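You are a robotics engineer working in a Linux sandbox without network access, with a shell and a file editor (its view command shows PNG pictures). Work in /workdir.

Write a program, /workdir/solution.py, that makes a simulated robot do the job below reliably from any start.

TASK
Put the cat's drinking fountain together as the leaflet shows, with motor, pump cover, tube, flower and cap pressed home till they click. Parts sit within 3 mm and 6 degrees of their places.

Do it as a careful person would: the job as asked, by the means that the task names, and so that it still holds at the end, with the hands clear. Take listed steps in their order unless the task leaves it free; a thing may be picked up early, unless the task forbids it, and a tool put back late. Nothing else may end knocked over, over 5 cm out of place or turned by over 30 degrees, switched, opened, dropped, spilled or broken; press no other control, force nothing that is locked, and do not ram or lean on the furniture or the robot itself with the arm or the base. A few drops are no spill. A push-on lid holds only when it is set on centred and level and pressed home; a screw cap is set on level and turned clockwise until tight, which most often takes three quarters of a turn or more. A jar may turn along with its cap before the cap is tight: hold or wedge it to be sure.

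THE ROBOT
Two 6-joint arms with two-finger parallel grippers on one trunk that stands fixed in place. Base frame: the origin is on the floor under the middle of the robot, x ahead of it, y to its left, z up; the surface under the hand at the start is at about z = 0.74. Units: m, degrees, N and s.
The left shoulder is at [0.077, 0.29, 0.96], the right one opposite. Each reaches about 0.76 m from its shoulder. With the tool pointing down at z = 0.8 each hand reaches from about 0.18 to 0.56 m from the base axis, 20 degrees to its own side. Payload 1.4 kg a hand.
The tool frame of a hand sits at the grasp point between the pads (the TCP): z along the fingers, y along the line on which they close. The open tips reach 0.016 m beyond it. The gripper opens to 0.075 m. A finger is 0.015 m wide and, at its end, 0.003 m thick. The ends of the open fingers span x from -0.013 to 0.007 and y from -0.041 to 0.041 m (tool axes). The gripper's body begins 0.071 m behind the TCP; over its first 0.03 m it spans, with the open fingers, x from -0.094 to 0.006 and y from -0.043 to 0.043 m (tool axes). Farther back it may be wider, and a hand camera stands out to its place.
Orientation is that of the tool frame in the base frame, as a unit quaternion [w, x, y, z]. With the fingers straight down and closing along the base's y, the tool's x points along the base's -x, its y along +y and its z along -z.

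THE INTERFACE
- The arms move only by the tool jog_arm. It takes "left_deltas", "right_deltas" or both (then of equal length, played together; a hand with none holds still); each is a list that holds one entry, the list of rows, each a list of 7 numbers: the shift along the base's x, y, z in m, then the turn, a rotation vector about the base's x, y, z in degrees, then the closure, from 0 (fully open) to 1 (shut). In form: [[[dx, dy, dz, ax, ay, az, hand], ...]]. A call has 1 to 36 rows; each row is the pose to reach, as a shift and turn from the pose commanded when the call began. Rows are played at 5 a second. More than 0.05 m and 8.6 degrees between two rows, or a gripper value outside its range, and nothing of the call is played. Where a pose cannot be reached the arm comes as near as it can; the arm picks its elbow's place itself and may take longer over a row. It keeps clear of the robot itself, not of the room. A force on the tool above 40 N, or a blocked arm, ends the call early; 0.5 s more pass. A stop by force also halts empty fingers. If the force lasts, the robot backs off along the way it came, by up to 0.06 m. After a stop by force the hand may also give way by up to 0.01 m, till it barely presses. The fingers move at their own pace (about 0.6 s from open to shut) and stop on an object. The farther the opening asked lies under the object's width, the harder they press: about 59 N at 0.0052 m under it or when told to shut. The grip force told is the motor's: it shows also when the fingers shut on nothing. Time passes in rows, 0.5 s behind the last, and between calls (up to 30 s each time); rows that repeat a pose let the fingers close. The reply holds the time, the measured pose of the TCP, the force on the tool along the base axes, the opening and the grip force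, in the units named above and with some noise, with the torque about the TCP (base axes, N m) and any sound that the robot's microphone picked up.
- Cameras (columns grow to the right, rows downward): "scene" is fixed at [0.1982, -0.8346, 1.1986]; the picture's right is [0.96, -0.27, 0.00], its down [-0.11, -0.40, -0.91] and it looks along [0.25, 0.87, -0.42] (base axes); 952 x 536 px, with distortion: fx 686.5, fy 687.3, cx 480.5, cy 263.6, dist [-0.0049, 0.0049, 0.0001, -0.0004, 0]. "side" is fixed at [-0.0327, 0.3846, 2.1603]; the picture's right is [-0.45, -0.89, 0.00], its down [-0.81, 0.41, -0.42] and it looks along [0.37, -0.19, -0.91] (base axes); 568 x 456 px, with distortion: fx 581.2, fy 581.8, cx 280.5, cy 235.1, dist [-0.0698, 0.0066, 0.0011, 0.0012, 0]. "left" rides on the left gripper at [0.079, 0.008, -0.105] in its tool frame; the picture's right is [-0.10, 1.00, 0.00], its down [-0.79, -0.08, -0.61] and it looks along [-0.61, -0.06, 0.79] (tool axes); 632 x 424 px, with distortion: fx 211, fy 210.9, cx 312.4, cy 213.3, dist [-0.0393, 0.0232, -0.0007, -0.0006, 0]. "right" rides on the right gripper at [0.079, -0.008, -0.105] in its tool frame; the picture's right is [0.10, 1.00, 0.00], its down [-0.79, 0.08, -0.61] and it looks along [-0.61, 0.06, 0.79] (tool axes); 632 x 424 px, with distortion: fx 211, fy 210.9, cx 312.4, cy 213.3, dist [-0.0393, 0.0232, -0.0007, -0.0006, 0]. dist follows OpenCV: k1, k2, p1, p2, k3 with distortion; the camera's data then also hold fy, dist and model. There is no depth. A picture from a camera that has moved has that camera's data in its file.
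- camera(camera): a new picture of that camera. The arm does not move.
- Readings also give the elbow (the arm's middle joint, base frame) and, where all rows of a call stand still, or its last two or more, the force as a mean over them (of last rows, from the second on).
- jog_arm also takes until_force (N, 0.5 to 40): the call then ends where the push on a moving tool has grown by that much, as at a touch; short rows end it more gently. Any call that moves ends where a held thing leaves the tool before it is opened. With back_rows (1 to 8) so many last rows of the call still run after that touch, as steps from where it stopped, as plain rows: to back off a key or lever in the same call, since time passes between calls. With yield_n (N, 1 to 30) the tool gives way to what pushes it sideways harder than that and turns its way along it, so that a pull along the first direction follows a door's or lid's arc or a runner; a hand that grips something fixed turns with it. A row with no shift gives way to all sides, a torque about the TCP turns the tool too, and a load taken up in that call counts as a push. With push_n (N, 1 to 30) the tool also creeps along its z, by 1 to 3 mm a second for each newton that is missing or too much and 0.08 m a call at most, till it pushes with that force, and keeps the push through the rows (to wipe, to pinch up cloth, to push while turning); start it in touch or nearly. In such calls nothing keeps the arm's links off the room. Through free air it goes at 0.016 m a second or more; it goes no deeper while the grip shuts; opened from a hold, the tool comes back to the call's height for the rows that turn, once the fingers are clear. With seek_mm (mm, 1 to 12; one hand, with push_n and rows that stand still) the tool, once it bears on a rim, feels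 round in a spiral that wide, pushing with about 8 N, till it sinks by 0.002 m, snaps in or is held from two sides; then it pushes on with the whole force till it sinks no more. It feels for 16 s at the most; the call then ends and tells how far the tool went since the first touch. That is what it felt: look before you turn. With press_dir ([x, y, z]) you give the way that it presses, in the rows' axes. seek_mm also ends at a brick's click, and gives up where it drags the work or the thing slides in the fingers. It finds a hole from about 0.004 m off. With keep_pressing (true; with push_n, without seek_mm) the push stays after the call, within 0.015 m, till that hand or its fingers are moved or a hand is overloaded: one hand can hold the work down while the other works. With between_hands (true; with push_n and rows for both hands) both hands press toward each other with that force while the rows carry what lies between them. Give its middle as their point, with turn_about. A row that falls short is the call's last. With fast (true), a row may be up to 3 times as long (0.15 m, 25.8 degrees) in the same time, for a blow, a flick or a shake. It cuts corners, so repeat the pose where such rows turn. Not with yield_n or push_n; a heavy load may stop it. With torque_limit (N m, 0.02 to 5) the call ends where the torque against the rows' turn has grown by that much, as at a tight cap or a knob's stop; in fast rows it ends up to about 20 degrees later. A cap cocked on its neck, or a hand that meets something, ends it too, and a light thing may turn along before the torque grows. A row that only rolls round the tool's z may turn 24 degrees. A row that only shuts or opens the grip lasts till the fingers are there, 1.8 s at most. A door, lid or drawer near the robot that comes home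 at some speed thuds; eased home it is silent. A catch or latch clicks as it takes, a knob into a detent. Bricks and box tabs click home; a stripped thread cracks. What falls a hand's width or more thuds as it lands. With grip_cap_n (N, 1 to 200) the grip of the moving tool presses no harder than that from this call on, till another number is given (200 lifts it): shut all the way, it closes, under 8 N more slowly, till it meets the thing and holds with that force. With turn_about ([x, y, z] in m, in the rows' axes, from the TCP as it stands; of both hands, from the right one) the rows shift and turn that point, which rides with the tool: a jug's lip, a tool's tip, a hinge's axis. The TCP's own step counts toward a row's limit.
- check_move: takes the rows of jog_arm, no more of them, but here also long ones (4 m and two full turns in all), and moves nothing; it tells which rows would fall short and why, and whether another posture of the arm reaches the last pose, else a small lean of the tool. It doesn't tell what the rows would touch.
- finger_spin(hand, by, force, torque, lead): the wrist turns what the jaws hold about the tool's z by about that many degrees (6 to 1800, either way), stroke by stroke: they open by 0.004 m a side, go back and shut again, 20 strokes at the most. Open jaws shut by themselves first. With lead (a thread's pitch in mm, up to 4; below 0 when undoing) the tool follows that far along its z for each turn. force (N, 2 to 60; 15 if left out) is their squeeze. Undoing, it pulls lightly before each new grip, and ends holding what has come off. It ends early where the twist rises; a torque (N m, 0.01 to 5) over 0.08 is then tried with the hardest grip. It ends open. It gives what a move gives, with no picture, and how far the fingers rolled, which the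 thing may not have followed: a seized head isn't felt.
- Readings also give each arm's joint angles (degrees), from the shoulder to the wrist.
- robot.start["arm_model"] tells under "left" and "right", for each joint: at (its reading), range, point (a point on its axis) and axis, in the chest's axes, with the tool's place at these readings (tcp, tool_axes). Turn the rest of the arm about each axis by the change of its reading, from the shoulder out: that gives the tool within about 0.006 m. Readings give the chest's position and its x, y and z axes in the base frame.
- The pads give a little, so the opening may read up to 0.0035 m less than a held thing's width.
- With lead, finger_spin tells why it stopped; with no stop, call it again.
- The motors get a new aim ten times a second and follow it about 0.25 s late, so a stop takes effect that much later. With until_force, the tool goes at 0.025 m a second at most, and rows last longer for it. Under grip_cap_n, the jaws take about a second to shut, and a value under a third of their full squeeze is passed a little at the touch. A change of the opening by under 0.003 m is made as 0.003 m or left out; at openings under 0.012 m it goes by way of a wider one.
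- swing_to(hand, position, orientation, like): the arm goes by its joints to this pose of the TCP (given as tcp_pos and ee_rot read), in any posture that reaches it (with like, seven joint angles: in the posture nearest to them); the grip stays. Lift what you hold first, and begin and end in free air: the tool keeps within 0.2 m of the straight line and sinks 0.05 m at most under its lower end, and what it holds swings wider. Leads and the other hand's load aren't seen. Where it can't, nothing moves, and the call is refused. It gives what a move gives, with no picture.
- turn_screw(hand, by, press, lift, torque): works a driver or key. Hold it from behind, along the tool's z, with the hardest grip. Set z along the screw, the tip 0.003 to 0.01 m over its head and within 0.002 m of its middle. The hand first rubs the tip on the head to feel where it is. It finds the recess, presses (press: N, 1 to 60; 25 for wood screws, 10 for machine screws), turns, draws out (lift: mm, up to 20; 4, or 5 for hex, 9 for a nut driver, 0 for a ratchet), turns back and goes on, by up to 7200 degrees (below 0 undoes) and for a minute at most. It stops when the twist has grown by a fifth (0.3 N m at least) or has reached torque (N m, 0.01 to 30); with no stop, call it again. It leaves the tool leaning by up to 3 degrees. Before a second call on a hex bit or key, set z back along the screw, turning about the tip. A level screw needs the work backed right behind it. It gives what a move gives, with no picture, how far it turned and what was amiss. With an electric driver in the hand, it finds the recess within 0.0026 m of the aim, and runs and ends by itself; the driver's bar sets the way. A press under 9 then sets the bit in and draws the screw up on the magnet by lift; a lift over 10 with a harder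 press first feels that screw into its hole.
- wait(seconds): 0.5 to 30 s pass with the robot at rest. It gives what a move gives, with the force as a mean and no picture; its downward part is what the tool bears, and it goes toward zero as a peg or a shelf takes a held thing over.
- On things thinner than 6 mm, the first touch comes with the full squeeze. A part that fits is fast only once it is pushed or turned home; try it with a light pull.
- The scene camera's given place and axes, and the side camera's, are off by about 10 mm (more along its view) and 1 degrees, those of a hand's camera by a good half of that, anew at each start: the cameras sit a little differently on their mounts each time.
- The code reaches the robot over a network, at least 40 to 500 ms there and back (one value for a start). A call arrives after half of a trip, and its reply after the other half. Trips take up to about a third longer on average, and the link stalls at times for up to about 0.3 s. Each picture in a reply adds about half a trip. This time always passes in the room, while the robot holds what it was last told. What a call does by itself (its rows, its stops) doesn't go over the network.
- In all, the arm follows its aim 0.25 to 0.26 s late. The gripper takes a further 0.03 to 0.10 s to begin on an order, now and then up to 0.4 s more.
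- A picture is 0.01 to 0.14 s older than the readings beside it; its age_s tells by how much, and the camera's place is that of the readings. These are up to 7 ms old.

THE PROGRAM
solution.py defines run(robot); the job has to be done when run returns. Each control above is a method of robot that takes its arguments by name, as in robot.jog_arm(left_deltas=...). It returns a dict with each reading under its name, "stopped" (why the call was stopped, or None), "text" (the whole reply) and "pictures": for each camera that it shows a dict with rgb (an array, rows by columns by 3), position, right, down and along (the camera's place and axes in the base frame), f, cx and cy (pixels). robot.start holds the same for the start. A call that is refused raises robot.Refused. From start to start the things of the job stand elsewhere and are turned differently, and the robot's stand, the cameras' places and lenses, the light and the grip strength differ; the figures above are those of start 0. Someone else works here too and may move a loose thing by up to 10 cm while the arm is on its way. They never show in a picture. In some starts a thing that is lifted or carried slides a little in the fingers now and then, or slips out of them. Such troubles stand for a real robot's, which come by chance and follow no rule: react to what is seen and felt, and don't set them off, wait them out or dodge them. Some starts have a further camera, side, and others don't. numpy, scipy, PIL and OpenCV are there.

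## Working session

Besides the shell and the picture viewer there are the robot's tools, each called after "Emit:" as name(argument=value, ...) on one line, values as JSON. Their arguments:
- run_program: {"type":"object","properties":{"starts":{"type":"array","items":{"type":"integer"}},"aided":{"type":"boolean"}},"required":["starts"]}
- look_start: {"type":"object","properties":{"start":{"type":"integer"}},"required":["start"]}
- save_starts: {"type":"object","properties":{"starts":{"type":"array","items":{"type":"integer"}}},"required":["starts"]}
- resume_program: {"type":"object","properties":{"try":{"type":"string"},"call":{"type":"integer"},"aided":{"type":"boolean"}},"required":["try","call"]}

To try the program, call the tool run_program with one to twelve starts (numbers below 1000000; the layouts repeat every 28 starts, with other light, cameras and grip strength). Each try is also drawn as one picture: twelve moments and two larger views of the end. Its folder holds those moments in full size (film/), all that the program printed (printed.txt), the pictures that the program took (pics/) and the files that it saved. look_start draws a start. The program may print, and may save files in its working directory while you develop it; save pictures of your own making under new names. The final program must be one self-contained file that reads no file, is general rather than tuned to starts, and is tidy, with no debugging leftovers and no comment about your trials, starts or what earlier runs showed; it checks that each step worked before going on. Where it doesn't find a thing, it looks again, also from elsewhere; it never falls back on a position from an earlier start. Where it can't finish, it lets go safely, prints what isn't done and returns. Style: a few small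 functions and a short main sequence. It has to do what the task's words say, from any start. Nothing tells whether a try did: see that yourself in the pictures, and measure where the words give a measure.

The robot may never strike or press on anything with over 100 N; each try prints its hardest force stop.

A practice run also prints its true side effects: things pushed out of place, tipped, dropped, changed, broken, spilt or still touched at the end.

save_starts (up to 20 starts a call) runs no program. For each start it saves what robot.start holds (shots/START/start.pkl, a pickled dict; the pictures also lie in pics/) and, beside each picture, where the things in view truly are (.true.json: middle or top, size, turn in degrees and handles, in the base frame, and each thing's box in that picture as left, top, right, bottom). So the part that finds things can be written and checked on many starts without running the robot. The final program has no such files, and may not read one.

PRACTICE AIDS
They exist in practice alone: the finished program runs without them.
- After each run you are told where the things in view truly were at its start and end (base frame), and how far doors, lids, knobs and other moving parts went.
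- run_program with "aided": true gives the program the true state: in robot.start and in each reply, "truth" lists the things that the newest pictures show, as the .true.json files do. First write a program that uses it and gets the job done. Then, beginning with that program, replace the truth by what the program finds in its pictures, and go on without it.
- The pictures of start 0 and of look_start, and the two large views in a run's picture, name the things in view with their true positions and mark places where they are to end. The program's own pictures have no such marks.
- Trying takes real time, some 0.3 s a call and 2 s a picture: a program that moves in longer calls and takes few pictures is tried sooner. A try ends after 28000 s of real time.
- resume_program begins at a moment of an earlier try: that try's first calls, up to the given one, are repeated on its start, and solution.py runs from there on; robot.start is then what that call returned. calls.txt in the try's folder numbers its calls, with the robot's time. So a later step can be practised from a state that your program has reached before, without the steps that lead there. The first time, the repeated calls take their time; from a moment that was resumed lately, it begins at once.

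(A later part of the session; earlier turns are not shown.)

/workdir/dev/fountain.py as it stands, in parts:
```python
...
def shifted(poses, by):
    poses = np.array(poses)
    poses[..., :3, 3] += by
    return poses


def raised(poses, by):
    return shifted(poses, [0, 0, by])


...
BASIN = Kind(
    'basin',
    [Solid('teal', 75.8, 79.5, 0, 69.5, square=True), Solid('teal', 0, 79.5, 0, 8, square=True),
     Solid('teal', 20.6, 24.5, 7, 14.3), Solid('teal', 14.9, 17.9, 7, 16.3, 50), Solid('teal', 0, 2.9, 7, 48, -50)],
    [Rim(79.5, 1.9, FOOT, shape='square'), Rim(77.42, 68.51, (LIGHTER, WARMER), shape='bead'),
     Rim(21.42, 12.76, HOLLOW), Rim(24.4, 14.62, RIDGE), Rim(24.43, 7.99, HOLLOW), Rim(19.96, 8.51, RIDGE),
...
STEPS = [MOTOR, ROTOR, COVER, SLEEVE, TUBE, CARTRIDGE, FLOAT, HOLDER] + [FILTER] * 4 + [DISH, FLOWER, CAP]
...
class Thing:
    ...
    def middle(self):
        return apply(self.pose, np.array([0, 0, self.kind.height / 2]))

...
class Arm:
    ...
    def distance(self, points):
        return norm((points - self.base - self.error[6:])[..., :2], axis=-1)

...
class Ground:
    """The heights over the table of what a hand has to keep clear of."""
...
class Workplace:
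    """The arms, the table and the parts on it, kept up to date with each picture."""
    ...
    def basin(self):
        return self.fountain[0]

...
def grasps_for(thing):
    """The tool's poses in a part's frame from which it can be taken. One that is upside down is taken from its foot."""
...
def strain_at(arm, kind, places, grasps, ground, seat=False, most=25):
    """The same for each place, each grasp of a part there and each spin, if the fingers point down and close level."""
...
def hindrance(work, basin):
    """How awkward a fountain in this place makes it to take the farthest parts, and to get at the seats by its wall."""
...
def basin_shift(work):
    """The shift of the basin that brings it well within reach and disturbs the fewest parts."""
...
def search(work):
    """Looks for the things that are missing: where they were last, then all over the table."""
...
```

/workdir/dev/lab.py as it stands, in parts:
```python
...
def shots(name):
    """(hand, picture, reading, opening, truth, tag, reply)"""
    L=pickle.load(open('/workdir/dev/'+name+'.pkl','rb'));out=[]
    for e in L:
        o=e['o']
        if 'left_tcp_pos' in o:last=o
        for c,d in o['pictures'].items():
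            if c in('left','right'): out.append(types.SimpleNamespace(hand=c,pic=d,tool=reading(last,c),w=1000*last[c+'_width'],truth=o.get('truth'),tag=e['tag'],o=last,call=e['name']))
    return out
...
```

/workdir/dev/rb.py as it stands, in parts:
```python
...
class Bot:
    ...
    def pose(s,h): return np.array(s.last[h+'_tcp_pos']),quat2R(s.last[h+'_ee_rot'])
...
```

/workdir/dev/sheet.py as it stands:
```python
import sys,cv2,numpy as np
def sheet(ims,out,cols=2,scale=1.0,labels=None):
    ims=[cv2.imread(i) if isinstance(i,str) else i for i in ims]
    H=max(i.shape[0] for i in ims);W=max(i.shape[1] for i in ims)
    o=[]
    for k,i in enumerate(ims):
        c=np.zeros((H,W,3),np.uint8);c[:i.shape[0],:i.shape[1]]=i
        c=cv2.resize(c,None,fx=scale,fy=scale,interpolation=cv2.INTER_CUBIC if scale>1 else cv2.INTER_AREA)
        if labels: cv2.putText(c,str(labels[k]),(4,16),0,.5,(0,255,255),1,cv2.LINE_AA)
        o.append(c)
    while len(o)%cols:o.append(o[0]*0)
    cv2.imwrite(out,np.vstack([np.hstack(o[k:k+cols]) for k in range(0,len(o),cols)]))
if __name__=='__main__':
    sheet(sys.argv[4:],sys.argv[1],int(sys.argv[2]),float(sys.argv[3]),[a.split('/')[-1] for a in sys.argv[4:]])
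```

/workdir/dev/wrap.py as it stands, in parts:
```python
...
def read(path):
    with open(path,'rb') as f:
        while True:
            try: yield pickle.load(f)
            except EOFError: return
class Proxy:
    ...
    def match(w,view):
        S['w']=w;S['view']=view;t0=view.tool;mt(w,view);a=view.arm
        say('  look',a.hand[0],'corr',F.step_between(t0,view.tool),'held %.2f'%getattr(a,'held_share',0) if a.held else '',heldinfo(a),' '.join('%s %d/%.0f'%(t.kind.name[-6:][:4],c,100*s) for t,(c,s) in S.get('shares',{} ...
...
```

```bash
cd /workdir/dev; cat > sk.py <<'EOF'
import re,glob,sys,collections
# for cap / flower sinks: the highest push before the part had gone in by 3 mm
res=collections.defaultdict(list)
for f in sorted(glob.glob('/workdir/runs/0[23]*/trace.txt')):
    run=f.split('/')[-2]
    if int(run[:3])<int(sys.argv[1]):continue
    L=open(f).read().split('\n');i=0
    while i<len(L):
        m=re.match(r'#(\d+) SINK (\w+) (136|117.6) ',L[i]);i+=1
        if not m:continue
        kind='cap' if m[3]=='136' else 'flower';mouth=144 if kind=='cap' else 130
        seq=[]
        while 'jog' in L[i] and ' sink ' in L[i]:
            g=re.search(r'F (\S+) w \S+ relerr.*foot (\S+)/(\S+) tilt (\S+)/(\d+)',L[i]);i+=1
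            if g:seq.append((float(g[1]),float(g[3]),int(g[5])))
        if not seq:continue
        k=next((j for j,s in enumerate(seq) if s[1]<=mouth-3),None)
        pre=max([s[0] for s in seq[:k]] or [0])
        res[kind,k is not None].append((round(pre,1),run,m[1],seq))
for key,v in res.items():
    print(key,len(v),sorted(x[0] for x in v))
if len(sys.argv)>2:
    for key,v in res.items():
        if key[1]:
            for x in v:
                if x[0]>3:print(key[0],x[1],x[2],' '.join('%.1f@%d/%d'%s for s in x[3]))
EOF
timeout 100 python sk.py 27 1
```

```text
('flower', True) 44 [-0.4, 0, 0, 0, 0, 0, 0, 0, 0, 0, 0, 0, 0, 0, 0, 0, 0, 0, 0, -0.0, 0, 0, 0, 0.5, 0.5, 0.6, 1.0, 1.0, 1.0, 1.1, 1.4, 1.7, 2.2, 3.0, 3.2, 4.1, 4.6, 5.5, 6.1, 6.3, 6.7, 7.9, 8.2, 8.4]
('cap', True) 34 [-0.7, -0.3, 0, 0, 0, 0, 0, 0, 0.2, 0.4, 0.4, 0.5, 0.5, 0.5, 0.5, 0.5, 0.7, 0.8, 0.8, 0.8, 0.8, 0.8, 1.2, 1.3, 1.4, 1.5, 1.9, 2.1, 2.2, 2.5, 3.3, 3.5, 3.8, 6.4]
('flower', False) 13 [8.9, 9.3, 9.6, 9.7, 9.9, 10.2, 10.5, 11.0, 11.1, 11.3, 11.9, 12.0, 13.2]
('cap', False) 19 [8.2, 8.8, 8.8, 8.8, 8.9, 9.7, 10.3, 10.6, 10.6, 11.1, 11.1, 11.2, 11.3, 11.5, 11.9, 12.2, 12.2, 12.9, 13.6]
flower 028_start56 767 2.1@129/0 8.2@128/1 1.5@118/2 2.6@118/2 6.0@118/2 6.0@118/1 11.1@118/1
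flower 028_start58 817 6.3@128/3 7.3@127/4 9.5@118/15
flower 028_start58 1029 4.6@129/0 -0.4@123/1 -0.1@118/1 4.0@118/1 4.2@118/0 7.8@118/0
flower 029_start76 867 6.6@129/1 6.7@129/1 9.1@125/7 9.3@116/14
flower 029_start78 787 5.5@130/0 -0.0@122/2 -0.1@118/2 3.4@118/1 6.0@118/1
flower 029_start80 836 3.6@130/0 3.4@130/1 7.9@128/4 2.4@118/8 2.7@118/8 6.0@116/8
flower 036_start116 1045 3.2@129/0 -0.2@124/1 0.4@119/2 2.1@118/2 5.5@118/1
flower 036_start122 1002 4.1@129/0 0.8@122/1 -0.2@119/1 2.2@118/1 3.6@118/1 5.5@118/1 8.1@118/0
flower 038_start131 721 2.7@129/1 6.1@129/1 1.9@118/3 1.1@118/3 3.4@118/3 5.0@117/2 8.7@117/2
flower 038_start138 848 1.5@129/1 8.4@129/0 0.0@119/1 -0.4@118/1 4.0@118/0 7.8@118/0
cap 028_start58 1081 -0.0@143/2 6.4@142/2 2.0@137/2 4.0@137/2 9.2@137/1
cap 028_start67 975 3.8@144/2 0.2@139/2 0.8@137/2 4.3@137/2 8.2@137/1
cap 028_start73 967 0.3@144/3 3.5@142/3 0.8@138/3 1.9@137/3 6.0@137/3
cap 036_start124 682 3.3@142/3 0.1@137/3 4.7@137/3 5.9@137/3
```

```bash
cd /workdir/dev; grep -n "TROUBLE\|LOSE\|ASTRAY\|examined\|LET_GO\|SLIDE\|FETCH\|DRAG\|follow.*True\|seated\| map " ../runs/038_start136/trace.txt | cut -c1-190 | head -50; head -8 ../runs/038_start136/printed.txt
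```

```text
28:#26  map 16 [] basin[-1.  6.] flower[-2.  0.] tridge[-1.  2.] motor[-0. -2.] float[1. 2.] sleeve[-2. -0.] cap[-1.  3.] filter[-1.  3.] filter[-2.  3.] tube[-2.  0.] filter[-1.  2.] holder
123:#100 SLIDE_BASIN  [-100.  100.    0.]
140:#117   follow basin [476.6  34.5 774.5] -> [486.2  26.3 774.6] True true off [-1.2  0.7  0.4]
209:#174  seated motor off [ 0.   0.1 -0.3] ([0.748, 0.778], 0, -77.0) -100.0 check 113/0.71 0.5 [-0.2 -0.3 -0.2  0.3 -0.5  0. ] due 0
255:#210  seated rotor off [-0.   1.  -0.2] ([0.76, 0.789], 0, 109.0) -100.0 check 70/0.90 0.7 [-0.3  0.2 -0.3  0.2 -1.  -0. ] due 0
302:#246  seated pump cover off [-0.1 -0.1 -0.2] ([0.772, 0.806], 0, -27.0) -100.0 check 122/0.71 0.5 [ 0.1 -0.3 -0.4  0.6 -1.1 -0. ] due 0
352:#286  seated sleeve off [ 0.   0.  -0.1] ([0.755, 0.787], 0, 106.0) -100.0 check 146/0.80 0.4 [ 0.2 -0.5  0.  -0.3 -1.  -0. ] due 0
420:#338  seated tube off [-0.4 -0.3  1.8] ([0.796, 0.872], 0, 27.0) -100.0 check 144/0.87 0.7 [-0.1  0.   1.5  0.1 -0.7  0. ] due 1
449:#362  seated tube off [-0.3 -0.2 -0.2] ([0.794, 0.87], 0, 27.0) -100.0 check 167/0.91 0.1 [ 0.2  0.   0.6 -0.5 -0.5  0. ] due 0
507:#410  seated cartridge off [ 1.   0.2 -0.3] ([0.748, 0.79], 0, 81.0) -100.0 check 28/0.91 0.7 [ 0.3 -0.2 -0.2  0.   0.9  0. ] due 0
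580:#470  seated float off [ 0.  -0.1  0. ] ([0.748, 0.766], 0, -139.0) -100.0 check 0/0.00 0.0 [0. 0. 0. 0. 0. 0.] due 0
676:#549  seated filter holder off [ 0.8 -1.2  0.5] ([0.799, 0.826], 0, -100.0) -100.0 check 1025/0.92 0.0 [ 0.  0.  0. -0.  0.  0.] due 0
723:#586  seated filter off [ 1.2 -0.8  0.1] ([0.802, 0.819], 0, -69.0) -100.0 check 117/0.84 0.2 [-0.  -0.2 -0.1  0.1  0.   0. ] due 0
790:#638  seated filter off [-0.1 -1.5  0.2] ([0.802, 0.819], 0, -39.0) -100.0 check 108/0.89 0.6 [-0.5 -0.1 -0.3 -0.1 -0.3  0. ] due 0
834:#672  seated filter off [ 1.7 -1.5  0.6] ([0.802, 0.819], 0, -105.0) -100.0 check 111/0.85 0.8 [-0.  -0.9 -0.1  0.3 -0.1  0. ] due 0
838:#672 FETCH  filter[647.1  76.9 748. ]
842:#672 DRAG  left filter[647.1  76.9 748. ] [-0.9  0.4  0. ]
879:#703 FETCH  filter[604.5  96.5 748.1]
883:#703 DRAG  left filter[604.5  96.5 748.1] [-0.9  0.4  0. ]
892:#711 LOSE filter [597.5 100.2 748.1] true off [-1.5  2.8 -0.1]
893:#711 TROUBLE Trouble the filter is not where it was
903:#718 LOSE filter [597.1  99.6 748.4] true off [-1.1  3.4 -0.4]
910:#725  examined filter 0 true 0 [-1.5  3.8 -0.4]
913:#725 FETCH  filter[597.5  99.2 748.4]
917:#725 DRAG  left filter[597.5  99.2 748.4] [-0.9  0.3  0. ]
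918:#725 LOSE filter [597.5  99.2 748.4] true off [-1.5  3.8 -0.4]
919:#725 TROUBLE Trouble the filter is out of reach
928:#731 LOSE filter [596.5 100.  748.4] true off [-0.5  3.  -0.4]
935:#738  examined filter 0 true 0 [-4.2  3.5 -0.4]
938:#738 FETCH  filter[600.2  99.5 748.4]
942:#738 DRAG  left filter[600.2  99.5 748.4] [-0.9  0.3  0. ]
943:#738 LOSE filter [600.2  99.5 748.4] true off [-4.2  3.5 -0.4]
944:#738 TROUBLE Trouble the filter is out of reach
951:#742 LOSE filter [599.2  99.4 748.4] true off [-3.2  3.6 -0.4]
958:#749  examined filter 0 true 0 [-2.7  2.1 -0.4]
961:#749 FETCH  filter[598.7 100.9 748.4]
965:#749 DRAG  left filter[598.7 100.9 748.4] [-0.9  0.3  0. ]
966:#749 LOSE filter [598.7 100.9 748.4] true off [-2.7  2.1 -0.4]
967:#749 TROUBLE Trouble the filter is out of reach
976:#755 LOSE filter [596.7  99.7 748.4] true off [-0.7  3.3 -0.4]
983:#762  examined filter 0 true 0 [-2.8  3.6 -0.4]
986:#762 FETCH  filter[598.8  99.4 748.4]
990:#762 DRAG  left filter[598.8  99.4 748.4] [-0.9  0.3  0. ]
991:#762 LOSE filter [598.8  99.4 748.4] true off [-2.8  3.6 -0.4]
992:#762 TROUBLE Trouble the filter is out of reach
999:#766 LOSE filter [597.6 100.5 748.4] true off [-1.6  2.5 -0.4]
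1006:#773  examined filter 0 true 0 [-2.1  3.7 -0.4]
1009:#773 FETCH  filter[598.1  99.3 748.4]
1013:#773 DRAG  left filter[598.1  99.3 748.4] [-0.9  0.3  0. ]
1014:#773 LOSE filter [598.1  99.3 748.4] true off [-2.1  3.7 -0.4]
Trying again: the filter is not where it was
Trying again: the filter is out of reach
Trying again: the filter is out of reach
Trying again: the filter is out of reach
Trying again: the filter is out of reach
Trying again: the filter is out of reach
Trying again: the filter is out of reach
Trying again: the filter is out of reach
```

View /workdir/runs/038_start136/film.png

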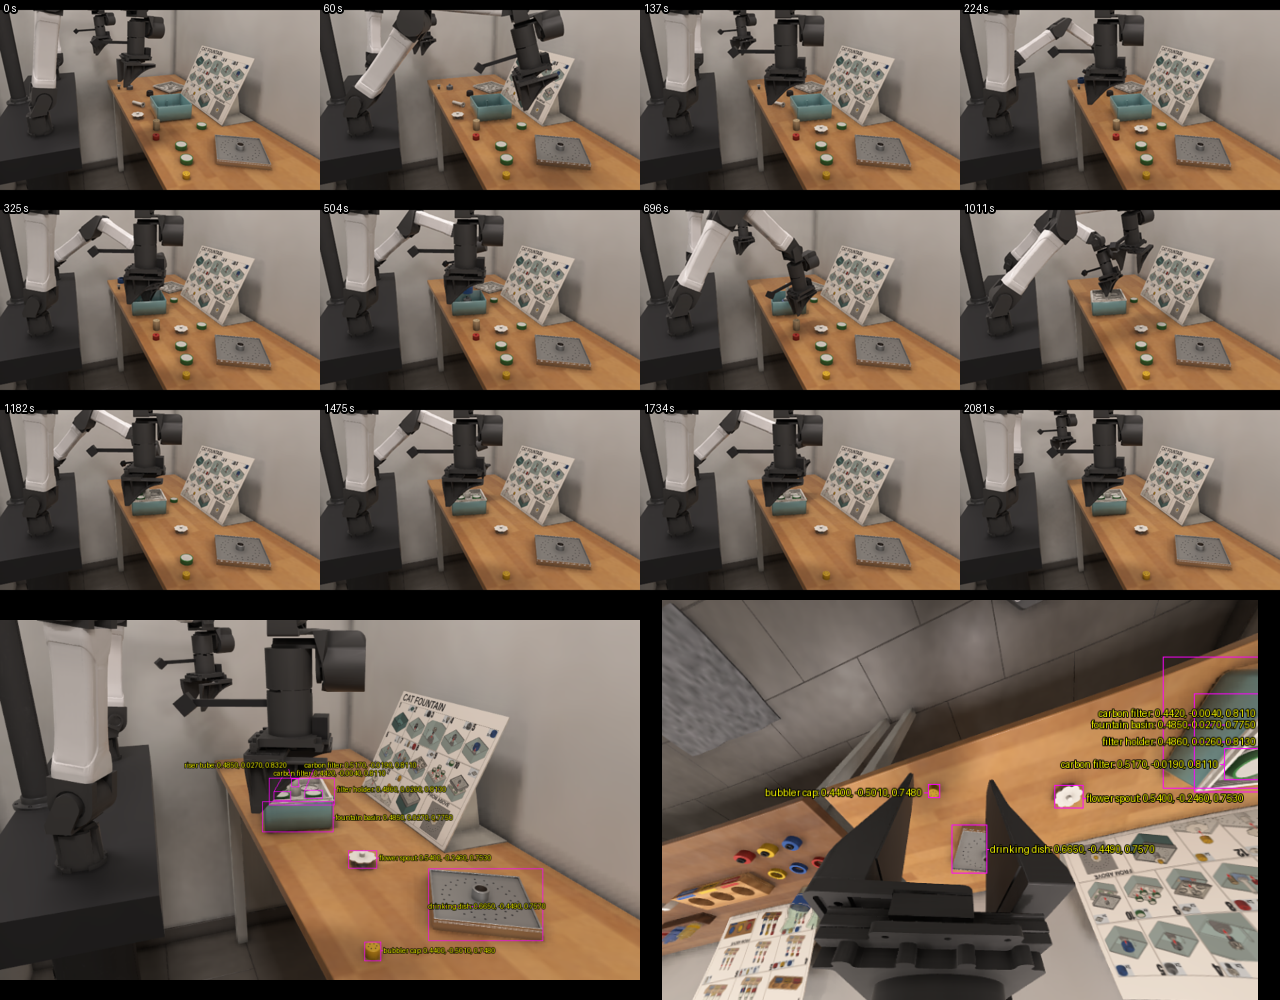

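```bash
cd /workdir/dev; cat gh.py; cat t11.py; cat ../src/g_clear*
```

```text
import sys,os,types,numpy as np,wrap,io,contextlib
run='036_start117'
F=types.ModuleType('old');sys.modules['old']=F;exec(compile(open('/workdir/runs/%s/used.txt'%run).read(),'old','exec'),F.__dict__)
P=wrap.Proxy(None,'/workdir/runs/%s/log.pkl'%run,600,None);tk=F.Workplace.take_in
def take(w,found,least=.1,doubtful=False):
    for g in F.choose(found,w.missing(),taken=w.things,least=least):
        t=g[0].thing
        if doubtful:print(P.n,t.kind.name,t.tilt,t.middle,least,np.round([s.quality for s in g],2).tolist(),'on table',w.table[F.cells_of(F.apply(t.pose,F.skin_points(t.kind,10)))].mean().round(2),file=sys.stderr)
    tk(w,found,least,doubtful)
F.Workplace.take_in=take
try:
    with contextlib.redirect_stdout(io.StringIO()):F.run(P)
except BaseException as e:print(repr(e))
from lab import *
import time
L=pickle.load(open('../layouts.pkl','rb')) if 0 else None
def world(i):
    import json
    st=pickle.load(open(f'../shots/{i}/start.pkl','rb'));w=Workplace(types.SimpleNamespace(start=st));seen={}
    for f in glob.glob(f'../shots/{i}/pics/*.true.json'):
        for t in json.load(open(f))['things']: seen[t['name'],tuple(t.get('centre',()))]=t
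    T=true_things(list(seen.values()));w.fountain=[t for t in T if t.kind is BASIN];w.loose=[t for t in T if t.kind is not BASIN]
    b=w.basin.middle;X,Y=np.meshgrid(np.arange(405*2//2*1+1)*2+119,np.arange(780)*2-781,indexing='ij');X=X[:len(w.table)];Y=Y[:len(w.table)]
    front=min(45*np.floor((b[0]-190-5)/45)+5,min(t.middle[0]-t.kind.radius for t in T)-8)
    w.table=((X>front)&(X<front+520)&(Y<b[1]+680)&~((abs(Y-b[1])<210)&(X>front+335)))|(cv2.dilate(height_map(w.things),disc(14))>0);w.room=room_map(w.table)
    return w
def do(w,t,barred=None):
    o=''
    for _ in range(4):
        m=next_move(w,t,barred)
        if m is None:
            if barred is not None:return o+'FAIL'
            a=w.nearest(t.middle);way=unit((a.base-t.middle)*[1,1,0]);by=(110 if t.kind.square else 230)*way;mg=max(14,60-t.kind.radius)
            for u in in_the_way(w,swept(t,by,mg)):
                if u is not t:o+='[%s %s]'%(u.kind.name[-4:],do(w,u,swept(t,by,mg+14)))
            if next_move(w,t) is None:
                try:T=t.pose@dragging_grasp(w,a,t)
                except Trouble:w.loose.append(t);return o+'FAIL'
                o+='DRAG%.0f'%np.degrees(np.arccos(-T[2,2]));t.pose=shifted(t.pose,100*way)
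            continue
        o+='%s%.0f'%(m.arm.hand[0],angle_of(-m.grasp[2,0],-m.grasp[2,2]))
        if m.is_seat: t.pose=w.basin.pose@m.place;w.loose.remove(t);w.fountain.append(t);return o
        t.pose=m.place
        if barred is not None and t not in in_the_way(w,barred): return o
    return o+'LOOP'
if __name__=='__main__':
  for i in map(int,sys.argv[1:]):
    w=world(i);t0=time.time();by=basin_shift(w);o=[]
    if by.any():
        area=swept(w.basin,by,14)
        for t in in_the_way(w,area): o.append('(%s %s)'%(t.kind.name[-4:],do(w,t,cv2.dilate(np.uint8(area),disc(14))>0)))
        try: a,g=wall_grasp(w,by)
        except Trouble: o.append('NOSLIDE')
        w.basin.pose=shifted(w.basin.pose,by)
    for k in STEPS:
        ts=[t for t in w.loose if t.kind is k]
        if ts:
            r=do(w,ts[0]);o.append(k.name[-4:]+':'+r)
            if 'FAIL' in r:w.loose.remove(ts[0]);continue
            p=w.fountain[-1] if k.faces else w.fountain[5] if k is DISH else None
            if p:
                try:
                    a,g,op=pressing_grasp(w,p);T=raised(p.pose@g,-4);G=w.ground(p);c=G.crowding(apply(T[None],hand_points(op)))[0]
                    o[-1]+='/%s%.0fc%.0f'%(a.hand[0],angle_of(-g[2,0],-g[2,2]),c)+('top' if p.kind is TUBE and op<12 else '')
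                except Trouble:o[-1]+='/NOPRESS'
    print(i,'%.0fs'%(time.time()-t0),by[:2],[round(norm((w.basin.middle-a.base)[:2])) for a in w.arms],' '.join(x for x in o if any(y in x for y in ('FAIL','LOOP','NO','DRAG','idge','tube','dish','ower','cap'))),flush=True)


# ---------------------------------------------------------------- keeping clear

FINE = CELL / 2
BENCH = 172, 430, 892      # how far forward, sideways and up the robot keeps its hands off its own stand
FINGER_BACK = np.r_[FINGER_INNER, [(-60, 2, -34), (-80, 2, -46), (-96, 2, -54)]]


def along_line(corners, spacing):
    corners = np.array(corners, float)
    return np.concatenate([np.linspace(a, b, int(norm(b - a) / spacing) + 1, endpoint=False)
                           for a, b in zip(corners, corners[1:])] + [corners[-1:]])


@cache
def hand_points(opening):
    """Points all over the gripper, its camera and the camera's line of sight (tool axes)."""
    flank = [(6, 13, -25), (-43, 6, -25), (6, 22, -48), (-96, 6, -54)]
    finger = np.concatenate([along_line(line, 9) for line in (FINGER_OUTER, FINGER_BACK, FINGER_BACK + [0, 4, 0],
                                                              flank, [(6, 0, 10), (6, 0, -66)])])
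    palm = lattice(np.linspace(-94, 6, 9), np.linspace(-48, 48, 6), [-66])
    wrist = np.r_[lattice([-78, -10], [-30, 30], [-110, -160, -200, -240]),
                  lattice([-140, -110], [-35, 0, 35], [-135, -195])]
    camera = unit(lattice([-1, 0, 1], [-1, 0, 1], [0, 1])) * [22, 30, 22] + [88, 0, -120]
    lines = [along_line([(-10, 0, -113), (70, 0, -113)], 12), along_line([(16, 0, -35), (79, 0, -105)], 9)]
    return np.concatenate(both_fingers(finger, opening) + [palm, wrist, camera] + lines)


@cache
def skin_points(kind, spacing):
    """Points all over a part's outside."""
    pieces = []
    for solid in kind.solids:
        across, up = (np.linspace(low, high, int((high - low) / spacing) + 2)
                      for low, high in ((-solid.outer, solid.outer), (solid.low, solid.high)))
        points = lattice(across, across, up)
        out = spread(solid._replace(x=0, y=0), points)
        points[:, :2] *= (np.clip(out, solid.inner, solid.outer) / (out + 1e-9))[:, None]
        skin = (out > solid.outer - spacing) | (out >= solid.inner - spacing) & np.isin(points[:, 2], up[[0, -1]])
        pieces.append(points[skin] + [solid.x, solid.y, 0])
    return np.concatenate(pieces)


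def cells_of(points):
    index = np.floor((points[..., :2] - GRID[0, 0, :2]) / FINE + 1).astype(int)
    return np.clip(index[..., 0], 0, 2 * len(GRID) - 1), np.clip(index[..., 1], 0, 2 * len(GRID[0]) - 1)


def disc(radius):
    return cv2.getStructuringElement(cv2.MORPH_ELLIPSE, (2 * round(radius / FINE) + 1,) * 2)


def height_map(things):
    heights = np.zeros((2 * len(GRID), 2 * len(GRID[0])), np.float32)
    for thing in things:
        points = apply(thing.pose, skin_points(thing.kind, 1.4))
        np.maximum.at(heights, cells_of(points), np.float32(points[:, 2] - TABLE))
    return heights


def table_map(views, things):
    """Where the table is: the bare wood that the views show, and the things that stand on it."""
    wood = np.max([bare_wood(view, shades(view)) for view in views], 0)
    wood = np.kron(cv2.blur(wood, (3, 3)), np.ones((2, 2))) > .6
    table = cv2.morphologyEx(np.uint8(wood | (cv2.dilate(height_map(things), disc(8)) > 0)), cv2.MORPH_CLOSE, disc(22))
    patches, _ = ndimage.label(ndimage.binary_fill_holes(cv2.morphologyEx(table, cv2.MORPH_OPEN, disc(14))))
    return patches == np.bincount(patches[patches > 0], minlength=2).argmax()


def room_map(table):
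    """The heights of what may stand round the table: all behind and beside it is taken for a wall."""
    before = np.cumsum(table[::-1], 0)[::-1] > 0
    return np.float32(np.clip(8 * (FINE * ndimage.distance_transform_edt(~before) - 6), 0, 600))


def over_bench(points, margin):
    """How far points have to rise to be clear of the robot's stand."""
    near = (points[..., 0] < BENCH[0] + margin) & (abs(points[..., 1]) < BENCH[1] + margin)
    return near * (BENCH[2] + margin - points[..., 2])


class Ground:
    """The heights over the table of what a hand has to keep clear of."""

    def __init__(self, things, room):
        heights, self.room, self.near_room = height_map(things), room, cv2.dilate(room, disc(30))
        self.grown = cache(lambda margin: cv2.dilate(heights, disc(margin)))

    def crowding(self, points):
        """A cost for each set of points: the higher, the nearer they come to something."""
        cells, above = cells_of(points), points[..., 2] - TABLE
        limits = ((self.grown(2), 1, 25), (self.grown(6), 2, 1), (self.grown(12), 3, .3), (self.room, -9, 2))
        cost = sum(weight * np.sqrt((heights[cells] + spare > above).sum(-1)) for heights, spare, weight in limits)
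        return np.where(over_bench(points, 0).max(-1) > 0, np.inf, cost)

    def closeness(self, points):
        """A cost for each set of points that comes within a finger's width of something."""
        return 7 * np.sqrt((self.grown(16)[cells_of(points)] + TABLE > points[..., 2]).sum(-1))

    def intrusion(self, points):
        """How deep each set of points comes into what may stand round the table, or near it."""
        return (self.near_room[cells_of(points)] + TABLE - points[..., 2]).max(-1).clip(0)

    def lift(self, points):
        """How far each set of points has to rise to pass well over everything."""
        needed = np.maximum(self.grown(24)[cells_of(points)] + 20, 55)
        return np.maximum(needed + TABLE - points[..., 2], over_bench(points, 5)).max(-1).clip(0)
```

```bash
cd /workdir/dev; cat > st.py <<'EOF'
# replays a run with the code it used, and pickles the plain state at the first call of a function after call n
import sys,os,types,numpy as np,wrap,io,contextlib,pickle
run,n,fn=sys.argv[1],int(sys.argv[2]),sys.argv[3]
F=types.ModuleType('old');sys.modules['old']=F;exec(compile(open('/workdir/runs/%s/used.txt'%run).read(),'old','exec'),F.__dict__)
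P=wrap.Proxy(None,'/workdir/runs/%s/log.pkl'%run,None,None);f=getattr(F,fn)
def g(w,*a,**k):
    if P.n>=n:
        S=dict(table=w.table,room=w.room,err=[a.error for a in w.arms],start={k:v for k,v in P.start.items() if k!='pictures'},
          **{k:[(t.kind.name,t.pose) for t in getattr(w,k)] for k in('fountain','loose')})
        pickle.dump(S,open(f'/tmp/st_{run}_{n}.pkl','wb'));raise wrap.End('saved at %d'%P.n)
    return f(w,*a,**k)
setattr(F,fn,g)
try:
    with contextlib.redirect_stdout(io.StringIO()):F.run(P)
except BaseException as e:print(repr(e))
EOF
cat > ld.py <<'EOF'
from lab import *
def load(name):
    S=pickle.load(open(f'/tmp/st_{name}.pkl','rb'));w=Workplace(types.SimpleNamespace(start=S['start']));K={k.name:k for k in [BASIN]+STEPS}
    w.table,w.room=S['table'],S['room']
    for a,e in zip(w.arms,S['err']):a.error=e
    for k in('fountain','loose'):setattr(w,k,[Thing(K[n],p) for n,p in S[k]])
    return w
EOF
export PYTHONPATH=.:$PYTHONPATH; (timeout 500 python st.py 038_start136 20 set_basin &  timeout 500 python st.py 038_start136 672 fetch; wait); sed -n 29,34p ../runs/038_start136/trace.txt | cut -c1-200; sed -n 836,893p ../runs/038_start136/trace.txt | cut -c1-150
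```

```text
End('saved at 26')
End('saved at 672')
#26 SEARCH 
#26 CLEAR  basin[568.3 -68.  774.7] [-100.  100.    0.] 14
#26 NEXT_MOVE  flower[414.9 -56.4 753.4] 
#26  plan right lean 10 r 429 joints [35. 43. 91. 31. 89.  1.] to [ 540. -248.  740.] False
#26 PICK  right flower[414.9 -56.4 753.4] [-1.7 -1.  36.8]
#27    jog r travel [413.1 -55.8 813. ] lag [ 0.3 -1.8 -1.2] F 0.6 w 75.0 
#672 NEXT_MOVE  filter[647.1  76.9 748. ] None
#672  no plan
#672 FETCH  filter[647.1  76.9 748. ]
#672 CLEAR  filter[647.1  76.9 748. ] [-215.    81.7    0. ] 39.4
#672 NEXT_MOVE  filter[647.1  76.9 748. ]
#672  no plan
#672 DRAG  left filter[647.1  76.9 748. ] [-0.9  0.4  0. ]
#674    jog r travel [ 305.6 -414.1  971.2] lag [-1.  -0.   0.3] F -0.5 w 52.5 
#676    jog l travel [640.4  80.7 854.4] lag [-0.8 -1.  -1.4] F 0.5 w 52.4 
#677    jog l set_fingers [640.5  81.1 853. ] lag [-0.1 -0.3  1.4] F 0.0 w 0.0 
#678   look l corr [-0.2 -1.9  0.4 -0.2  0.5 -0. ]   basi 290/99
#679    jog l steer [639.6  80.1 801.8] lag [0.8 1.  0.9] F 0.6 w 0.0 
#680   look l corr [-0.1 -0.4  0.5 -0.3  0.2  0. ]   basi 223/94
#681    jog l steer [640.3  81.8 777.1] lag [1.1 1.  0.1] F 0.5 w 0.0 
#682   look l corr [ 0.4  0.3  0.4 -0.3  0.1 -0. ]   basi 160/81
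#682 SINK left 13.677288230944896 7
#683    jog l sink [642.1  82.4 772.5] lag [-0.3  0.7  0.1] F 0.5 w 0.0 
#684    jog l sink [642.4  81.5 771.6] lag [-0.6  1.6 -1.4] F 1.7 w 0.0 
#685    jog l sink [644.4  80.8 771.3] lag [-2.7  2.3 -3.6] F 2.6 w 0.0 
#686    jog l sink [646.   80.1 770.5] lag [-4.2  3.  -5.2] F 3.6 w 0.0 
#687    jog l sink [647.2  79.7 769.9] lag [-5.5  3.5 -7. ] F 4.9 w 0.0 
#688    jog l sink [648.7  78.6 769.5] lag [-7.1  4.6 -9.1] F 6.0 w 0.0 
#689    jog l sink [649.8  77.4 769.2] lag [ -8.1   5.8 -11.2] F 6.6 w 0.0 
#690    jog l sink [651.3  76.2 768.8] lag [ -9.7   7.1 -13.2] F 7.9 w 0.0 
#691    jog l drag [633.1  83.8 769.2] lag [-15.1   8.4 -13.5] F 4.1 w 0.0 
#691 SINK left 13.677288230944896 7
#692    jog l sink [633.   83.9 768.7] lag [-15.    8.3 -15.5] F 6.6 w 0.0 
#693    jog l sink [633.1  83.9 767.9] lag [-15.1   8.3 -17.2] F 9.1 w 0.0 
#694    jog l drag [614.8  91.3 768.4] lag [-20.3  10.  -17.5] F 5.0 w 0.0 
#694 SINK left 13.677288230944896 7
#695    jog l sink [614.6  91.5 767.8] lag [-20.1   9.8 -19.4] F 7.8 w 0.0 
#696    jog l sink [614.8  90.3 767.1] lag [-20.3  11.  -21.2] F 10.9 w 0.0 
#697    jog l drag [595.9  99.6 767.2] lag [-24.8  10.6 -21.2] F 6.0 w 0.0 
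#697 SINK left 13.677288230944896 7
#698    jog l sink [596.  100.1 766.6] lag [-24.9  10.1 -23.1] F 8.6 w 0.0 
#699    jog l sink [596.   99.2 766.1] lag [-25.   11.  -25.1] F 12.5 w 0.0 
#700    jog l drag [578.8 107.6 766.3] lag [-31.2  11.5 -25.1] F 6.2 w 0.0 
#701    jog l drag [584.1 103.9 770.4] lag [-4.7  3.3 -4.9] F 3.2 w 0.0 
#702    jog l drag [578.2 106.3 832.6] lag [1.3 0.8 2.6] F -0.8 w 0.0 
#703   look l corr [ 0.3  0.7 -0.7 -0.   0.3 -0. ]   basi 464/87
#703 SEARCH 
#703 NEXT_MOVE  filter[604.5  96.5 748.1] None
#703  no plan
#703 FETCH  filter[604.5  96.5 748.1]
#703 CLEAR  filter[604.5  96.5 748.1] [-215.4   80.5    0. ] 39.4
#703 NEXT_MOVE  filter[604.5  96.5 748.1]
#703  no plan
#703 DRAG  left filter[604.5  96.5 748.1] [-0.9  0.4  0. ]
#704    jog l travel [599.6  99.2 868.1] lag [1.1 0.  0.7] F 0.1 w 0.0 
#705    jog l set_fingers [599.7  99.2 868.3] lag [-0.1  0.  -0.2] F -0.2 w 0.0 
#706   look l corr [ 2.2 -1.7  0.7 -0.2 -0.1 -0.1]   basi 477/93
#707    jog l steer [594.4 101.3 803.2] lag [-0.7  0.7 -0.9] F 1.0 w 0.0 
#708   look l corr [ 0.5 -0.8  0.4  0.1 -0.1  0. ]   basi 390/92
#709    jog l steer [591.2 102.7 799.4] lag [0.4 0.1 2.3] F -0.9 w 0.0 
#710    jog l steer [593.4 101.7 803.2] lag [-0.6  0.5  1.6] F -0.1 w 0.0 
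#711   look l corr [ 0.   0.3 -0.4  0.1  0.  -0. ]   basi 387/93
#711 LOSE filter [597.5 100.2 748.1] true off [-1.5  2.8 -0.1]
#711 TROUBLE Trouble the filter is not where it was
```

```bash
cd /workdir/dev; cat > h1.py <<'EOF'
from ld import *
np.set_printoptions(precision=1,suppress=True,linewidth=200)
w=load('038_start136_20')
print([(t.kind.name,t.middle[:2].round().tolist(),[round(a.distance(t.middle)) for a in w.arms]) for t in w.things])
f=[t for t in w.loose if t.kind is FILTER and t.middle[0]>640 and t.middle[1]>0][0]
def c(things,t):
    G=Ground(things,w.room);return [strain_at(a,t.kind,t.pose[None],grasps_for(t),G,most=200).min().round(1) for a in w.arms]
print('now',c([t for t in w.things if t is not f],f),'alone',c([],f),'basin',c([w.basin],f))
for by in ([-100,100,0],[-90,94,0],[-100,40,0],[-100,0,0],[-100,-60,0]):
    b=Thing(BASIN,shifted(w.basin.pose,by));mk=lambda *ks:[b]+[Thing(k,raised(b.pose,k.home)) for k in ks]
    print(by,c(mk(SLEEVE,TUBE),f),c(mk(HOLDER,TUBE),f),c(mk(DISH,TUBE),f),hindrance(w,b))
print(basin_shift(w))
w=load('038_start136_672');f=[t for t in w.loose if t.kind is FILTER][0]
print(c([t for t in w.things if t is not f],f),c([],f),[a.error for a in w.arms])
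EOF
PYTHONPATH=.:$PYTHONPATH timeout 500 python h1.py; cat /tmp/t11_b.txt | cut -c1-220
```

```text
[('basin', [568.0, -68.0], [639, 544]), ('flower', [415.0, -56.0], [514, 417]), ('cartridge', [457.0, -193.0], [644, 396]), ('motor', [555.0, 215.0], [514, 703]), ('float', [429.0, -265.0], [685, 355]), ('sleeve', [552.0, 82.0], [550, 610]), ('cap', [441.0, -504.0], [899, 419]), ('filter', [493.0, -356.0], [796, 421]), ('filter', [638.0, -243.0], [804, 565]), ('tube', [455.0, 88.0], [460, 541]), ('filter', [475.0, -435.0], [854, 422]), ('filter holder', [715.0, 300.0], [665, 876]), ('pump cover', [473.0, 372.0], [429, 780]), ('rotor', [409.0, 391.0], [370, 767]), ('dish', [665.0, -452.0], [976, 609]), ('filter', [650.0, 79.0], [642, 688])]
now [np.float64(0.6), np.float64(inf)] alone [np.float64(0.6), np.float64(inf)] basin [np.float64(0.6), np.float64(inf)]
[-100, 100, 0] [np.float64(0.7), np.float64(inf)] [np.float64(0.7), np.float64(inf)] [np.float64(0.7), np.float64(inf)] 5.978864758412927
[-90, 94, 0] [np.float64(0.7), np.float64(inf)] [np.float64(0.7), np.float64(inf)] [np.float64(0.7), np.float64(inf)] 5.997750207701251
[-100, 40, 0] [np.float64(0.6), np.float64(inf)] [np.float64(0.6), np.float64(inf)] [np.float64(0.6), np.float64(inf)] 6.725535395471425
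[-100, 0, 0] [np.float64(0.6), np.float64(inf)] [np.float64(0.6), np.float64(inf)] [np.float64(0.6), np.float64(inf)] 7.320195905379707
[-100, -60, 0] [np.float64(0.6), np.float64(inf)] [np.float64(0.6), np.float64(inf)] [np.float64(0.6), np.float64(inf)] 8.24724826432065
[-100.  100.    0.]
[np.float64(27.9), np.float64(inf)] [np.float64(0.7), np.float64(inf)] [array([ -0.5,   0.8,  -0.2,  -2.5,  -1.6,   1.8, -11.9,   4.3,   4.1]), array([ 0.3,  0.3,  0.4,  4.5,  0.7, -2.8, 19.2,  0.2, -1.8])]
0 [-60. -20.] [483, 519] tube:l85r-45l15/l10c3 idge:r15 dish:r20/l15c0top ower:r20/l15c0 cap:r20/l15c0
1 [-120.   80.] [520, 498] (idge r10) tube:l95l-55l20/r10c3 idge:r15 dish:r20/r15c0top ower:r15/r15c0 cap:r15/r20c0
2 [-90.  40.] [503, 510] (idge r10) tube:l-45l15/l10c1 idge:r15 dish:r20/l15c0top ower:r20/l20c0 cap:r20/l20c0
3 [-120.    0.] [483, 530] tube:[loat l0][lter l0]DRAG30l110l-55l15/l10c3 idge:r15 lter:[dish r25]DRAG65r35l5 dish:r20/l15c0top ower:r25/l15c0 cap:r25/l15c0
4 [-110.   20.] [506, 525] tube:l-60l15/l10c3 idge:r25l15 dish:r40r20/l20c0top ower:r20/l20c0 cap:r20/l20c0
5 [-60.  20.] [474, 523] (idge r10) tube:l-105l-45l10/l10c3 idge:r15 dish:r20/l15c0top ower:l15/l15c0 cap:r20/l15c0
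6 [-90.   0.] [517, 429] tube:l-60l20/r10c3 idge:r15 dish:r40r10/r10c0top ower:r10/r10c0 cap:r10/r15c0
7 [-80.   0.] [487, 512] tube:l-100l-45l15/l10c4 idge:r15 dish:r20/l15c0top ower:r20/l15c0 cap:r20/l15c0
8 [-120.   40.] [382, 499] tube:l100r-45l10/l5c3 idge:r20 dish:r30/l10c0top ower:r15/l10c0 cap:r20/l10c0
9 [-90. -20.] [505, 500] tube:l110r-55r15/r10c3 idge:r15 dish:r40r15/r15c0top ower:r15/r20c0 cap:r-5/r20c0
10 [-110.   60.] [516, 578] tube:l110l-55l20/l15c4 idge:r25 lder:DRAG35l30 dish:r40/l20c0top ower:r30/l20c0 cap:r30/l20c0
11 [-110.   60.] [530, 476] (idge l10) tube:l-60l20/r10c3 idge:r15 dish:r50r15/r15c0top ower:r15/r15c0 cap:r15/r15c0
12 [0. 0.] [421, 484] tube:r-45l10/r10c3 idge:r15 dish:r15/l10c0top ower:r15/l10c0 cap:r25/l10c0
13 [-110.   20.] [517, 413] tube:r-45r10/r10c3 idge:r15 dish:r15/r10c0top ower:r10/r10c0 cap:r10/r10c0
14 [-110.  -20.] [430, 527] tube:l95l-55l10/l5c3 idge:r15 dish:r20/l10c0top ower:r20/l10c0 cap:r-5l10/l15c0
15 [-100.   20.] [505, 481] tube:r-45r15/l15c3 idge:r15 dish:r20/r15c0top ower:r15/r15c0 cap:r15/r15c0
16 [-100.    0.] [510, 540] tube:l120l-55l15/l15c1 idge:r15 dish:r45r25/l20c0top ower:l20/l20c0 cap:r25/l20c0
17 [-30.  20.] [497, 495] tube:l-60l15/r10c3 idge:r15 dish:r15/r15c0top ower:r15/r15c0 cap:l15/r20c0
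18 [-110.    0.] [527, 415] tube:l-45r10/r10c3 idge:r15 dish:r30/r10c0top ower:r10/r10c0 cap:r10/r10c0
19 [0. 0.] [439, 547] tube:l-60l10/l5c3 idge:l20 dish:r25/l10c0top ower:r25/l10c0 cap:r25/l15c0
20 [-130.    0.] [461, 540] (idge r10) tube:l-95l-45l10/l10c3 idge:r15 dish:r30/l15c0top ower:r25/l15c0 cap:r25/l15c0
21 [-120. -120.] [642, 512] (idge r15) tube:l-50r15/r15c3 idge:r20 dish:r50r20/r20c0top ower:r20/r20c0 cap:r20/r20c0
22 [-40.   0.] [509, 535] tube:l-60l15/l15c3 idge:r25 dish:r20/l20c0top ower:r25/l20c0 cap:r25/l20c0
23 [-100.   20.] [513, 455] (ower l10) tube:l100r-50r10/r10c3 idge:r40r15 dish:r10/r15c0top ower:l20/r15c0 cap:r10/r15c0
24 [-100.    0.] [545, 471] (ower l10) tube:l-60r20/r10c3 idge:r15 dish:r35r15/r15c0top ower:l25/r15c0 cap:r15/r15c0
25 [-90.   0.] [534, 481] (idge r10) tube:l100r-45r15/r10c3 idge:r15 dish:r20/r15c0top ower:r15/r15c0 cap:r15/r15c0
26 [-120.   40.] [522, 576] (tube l120) tube:l95l-55l20/l15c4 idge:r40l15 dish:r30/l20c0top ower:r30/l20c0 cap:r30/l25c0
27 [ -70. -120.] [431, 530] (cap l10) tube:l-60l10/l5c3 idge:l20 dish:r20/l10c0top ower:r20/l10c0 cap:l10/l15c0
```

```bash
cd /workdir/dev; cat > sk2.py <<'EOF'
import re,glob,sys,collections
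res=collections.defaultdict(list);first=collections.defaultdict(list)
for f in sorted(glob.glob('/workdir/runs/0[23]*/trace.txt')):
    run=f.split('/')[-2]
    if int(run[:3])<26:continue
    L=open(f).read().split('\n');i=0;last=0;att=0
    while i<len(L):
        g=re.search(r'jog .* F (\S+) w',L[i])
        if g:last=float(g[1])
        if ' ENTER ' in L[i]:att=0
        m=re.match(r'#(\d+) SINK (\w+) (136|117.6) ',L[i]);i+=1
        if not m:continue
        kind='cap' if m[3]=='136' else 'flower';home=float(m[3]);free=min(last,2)
        seq=[]
        while 'jog' in L[i] and ' sink ' in L[i]:
            g=re.search(r'F (\S+) w \S+ relerr.*foot (\S+)/(\S+) tilt (\S+)/(\d+)',L[i]);i+=1
            if g:seq.append((float(g[1])-free,float(g[3])))
        if not seq:continue
        ok=seq[-1][1]<home+4;first[kind].append((att,ok));att+=1
        if ok:res[kind].append(round(max([s[0] for s in seq if s[1]>home+3.5] or [0]),1))
for k,v in res.items():
    print(k,sorted(v));c=collections.Counter(first[k]);print([(a,c[a,True],c[a,False]) for a in range(8)])
EOF
timeout 100 python sk2.py
```

```text
flower [-0.5, -0.5, -0.1, -0.1, 0, 0, 0, 0.1, 0.1, 0.1, 0.4, 0.5, 0.5, 0.6, 0.7, 0.7, 0.8, 1.0, 1.1, 1.1, 1.1, 1.2, 1.5, 1.5, 1.5, 1.7, 2.0, 2.1, 2.2, 3.5, 3.9, 4.2, 4.5, 4.6, 5.7, 6.3, 6.5, 6.8, 6.9, 7.0, 7.7, 7.9, 7.9, 8.1, 8.1, 8.7, 8.9]
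[(0, 37, 5), (1, 3, 6), (2, 3, 4), (3, 1, 3), (4, 1, 2), (5, 2, 0), (6, 0, 1), (7, 0, 1)]
cap [-1.3, -0.4, -0.2, -0.1, 0, 0, 0, 0.1, 0.1, 0.2, 0.3, 0.4, 0.5, 0.5, 0.5, 1.0, 1.1, 1.2, 1.2, 1.3, 1.3, 1.4, 1.4, 1.5, 1.6, 1.7, 1.8, 1.8, 1.9, 1.9, 2.3, 2.6, 2.6, 3.0, 4.0, 4.2, 4.8, 5.0, 6.4]
[(0, 30, 8), (1, 3, 6), (2, 4, 2), (3, 0, 2), (4, 0, 2), (5, 1, 1), (6, 1, 0), (7, 0, 0)]
```

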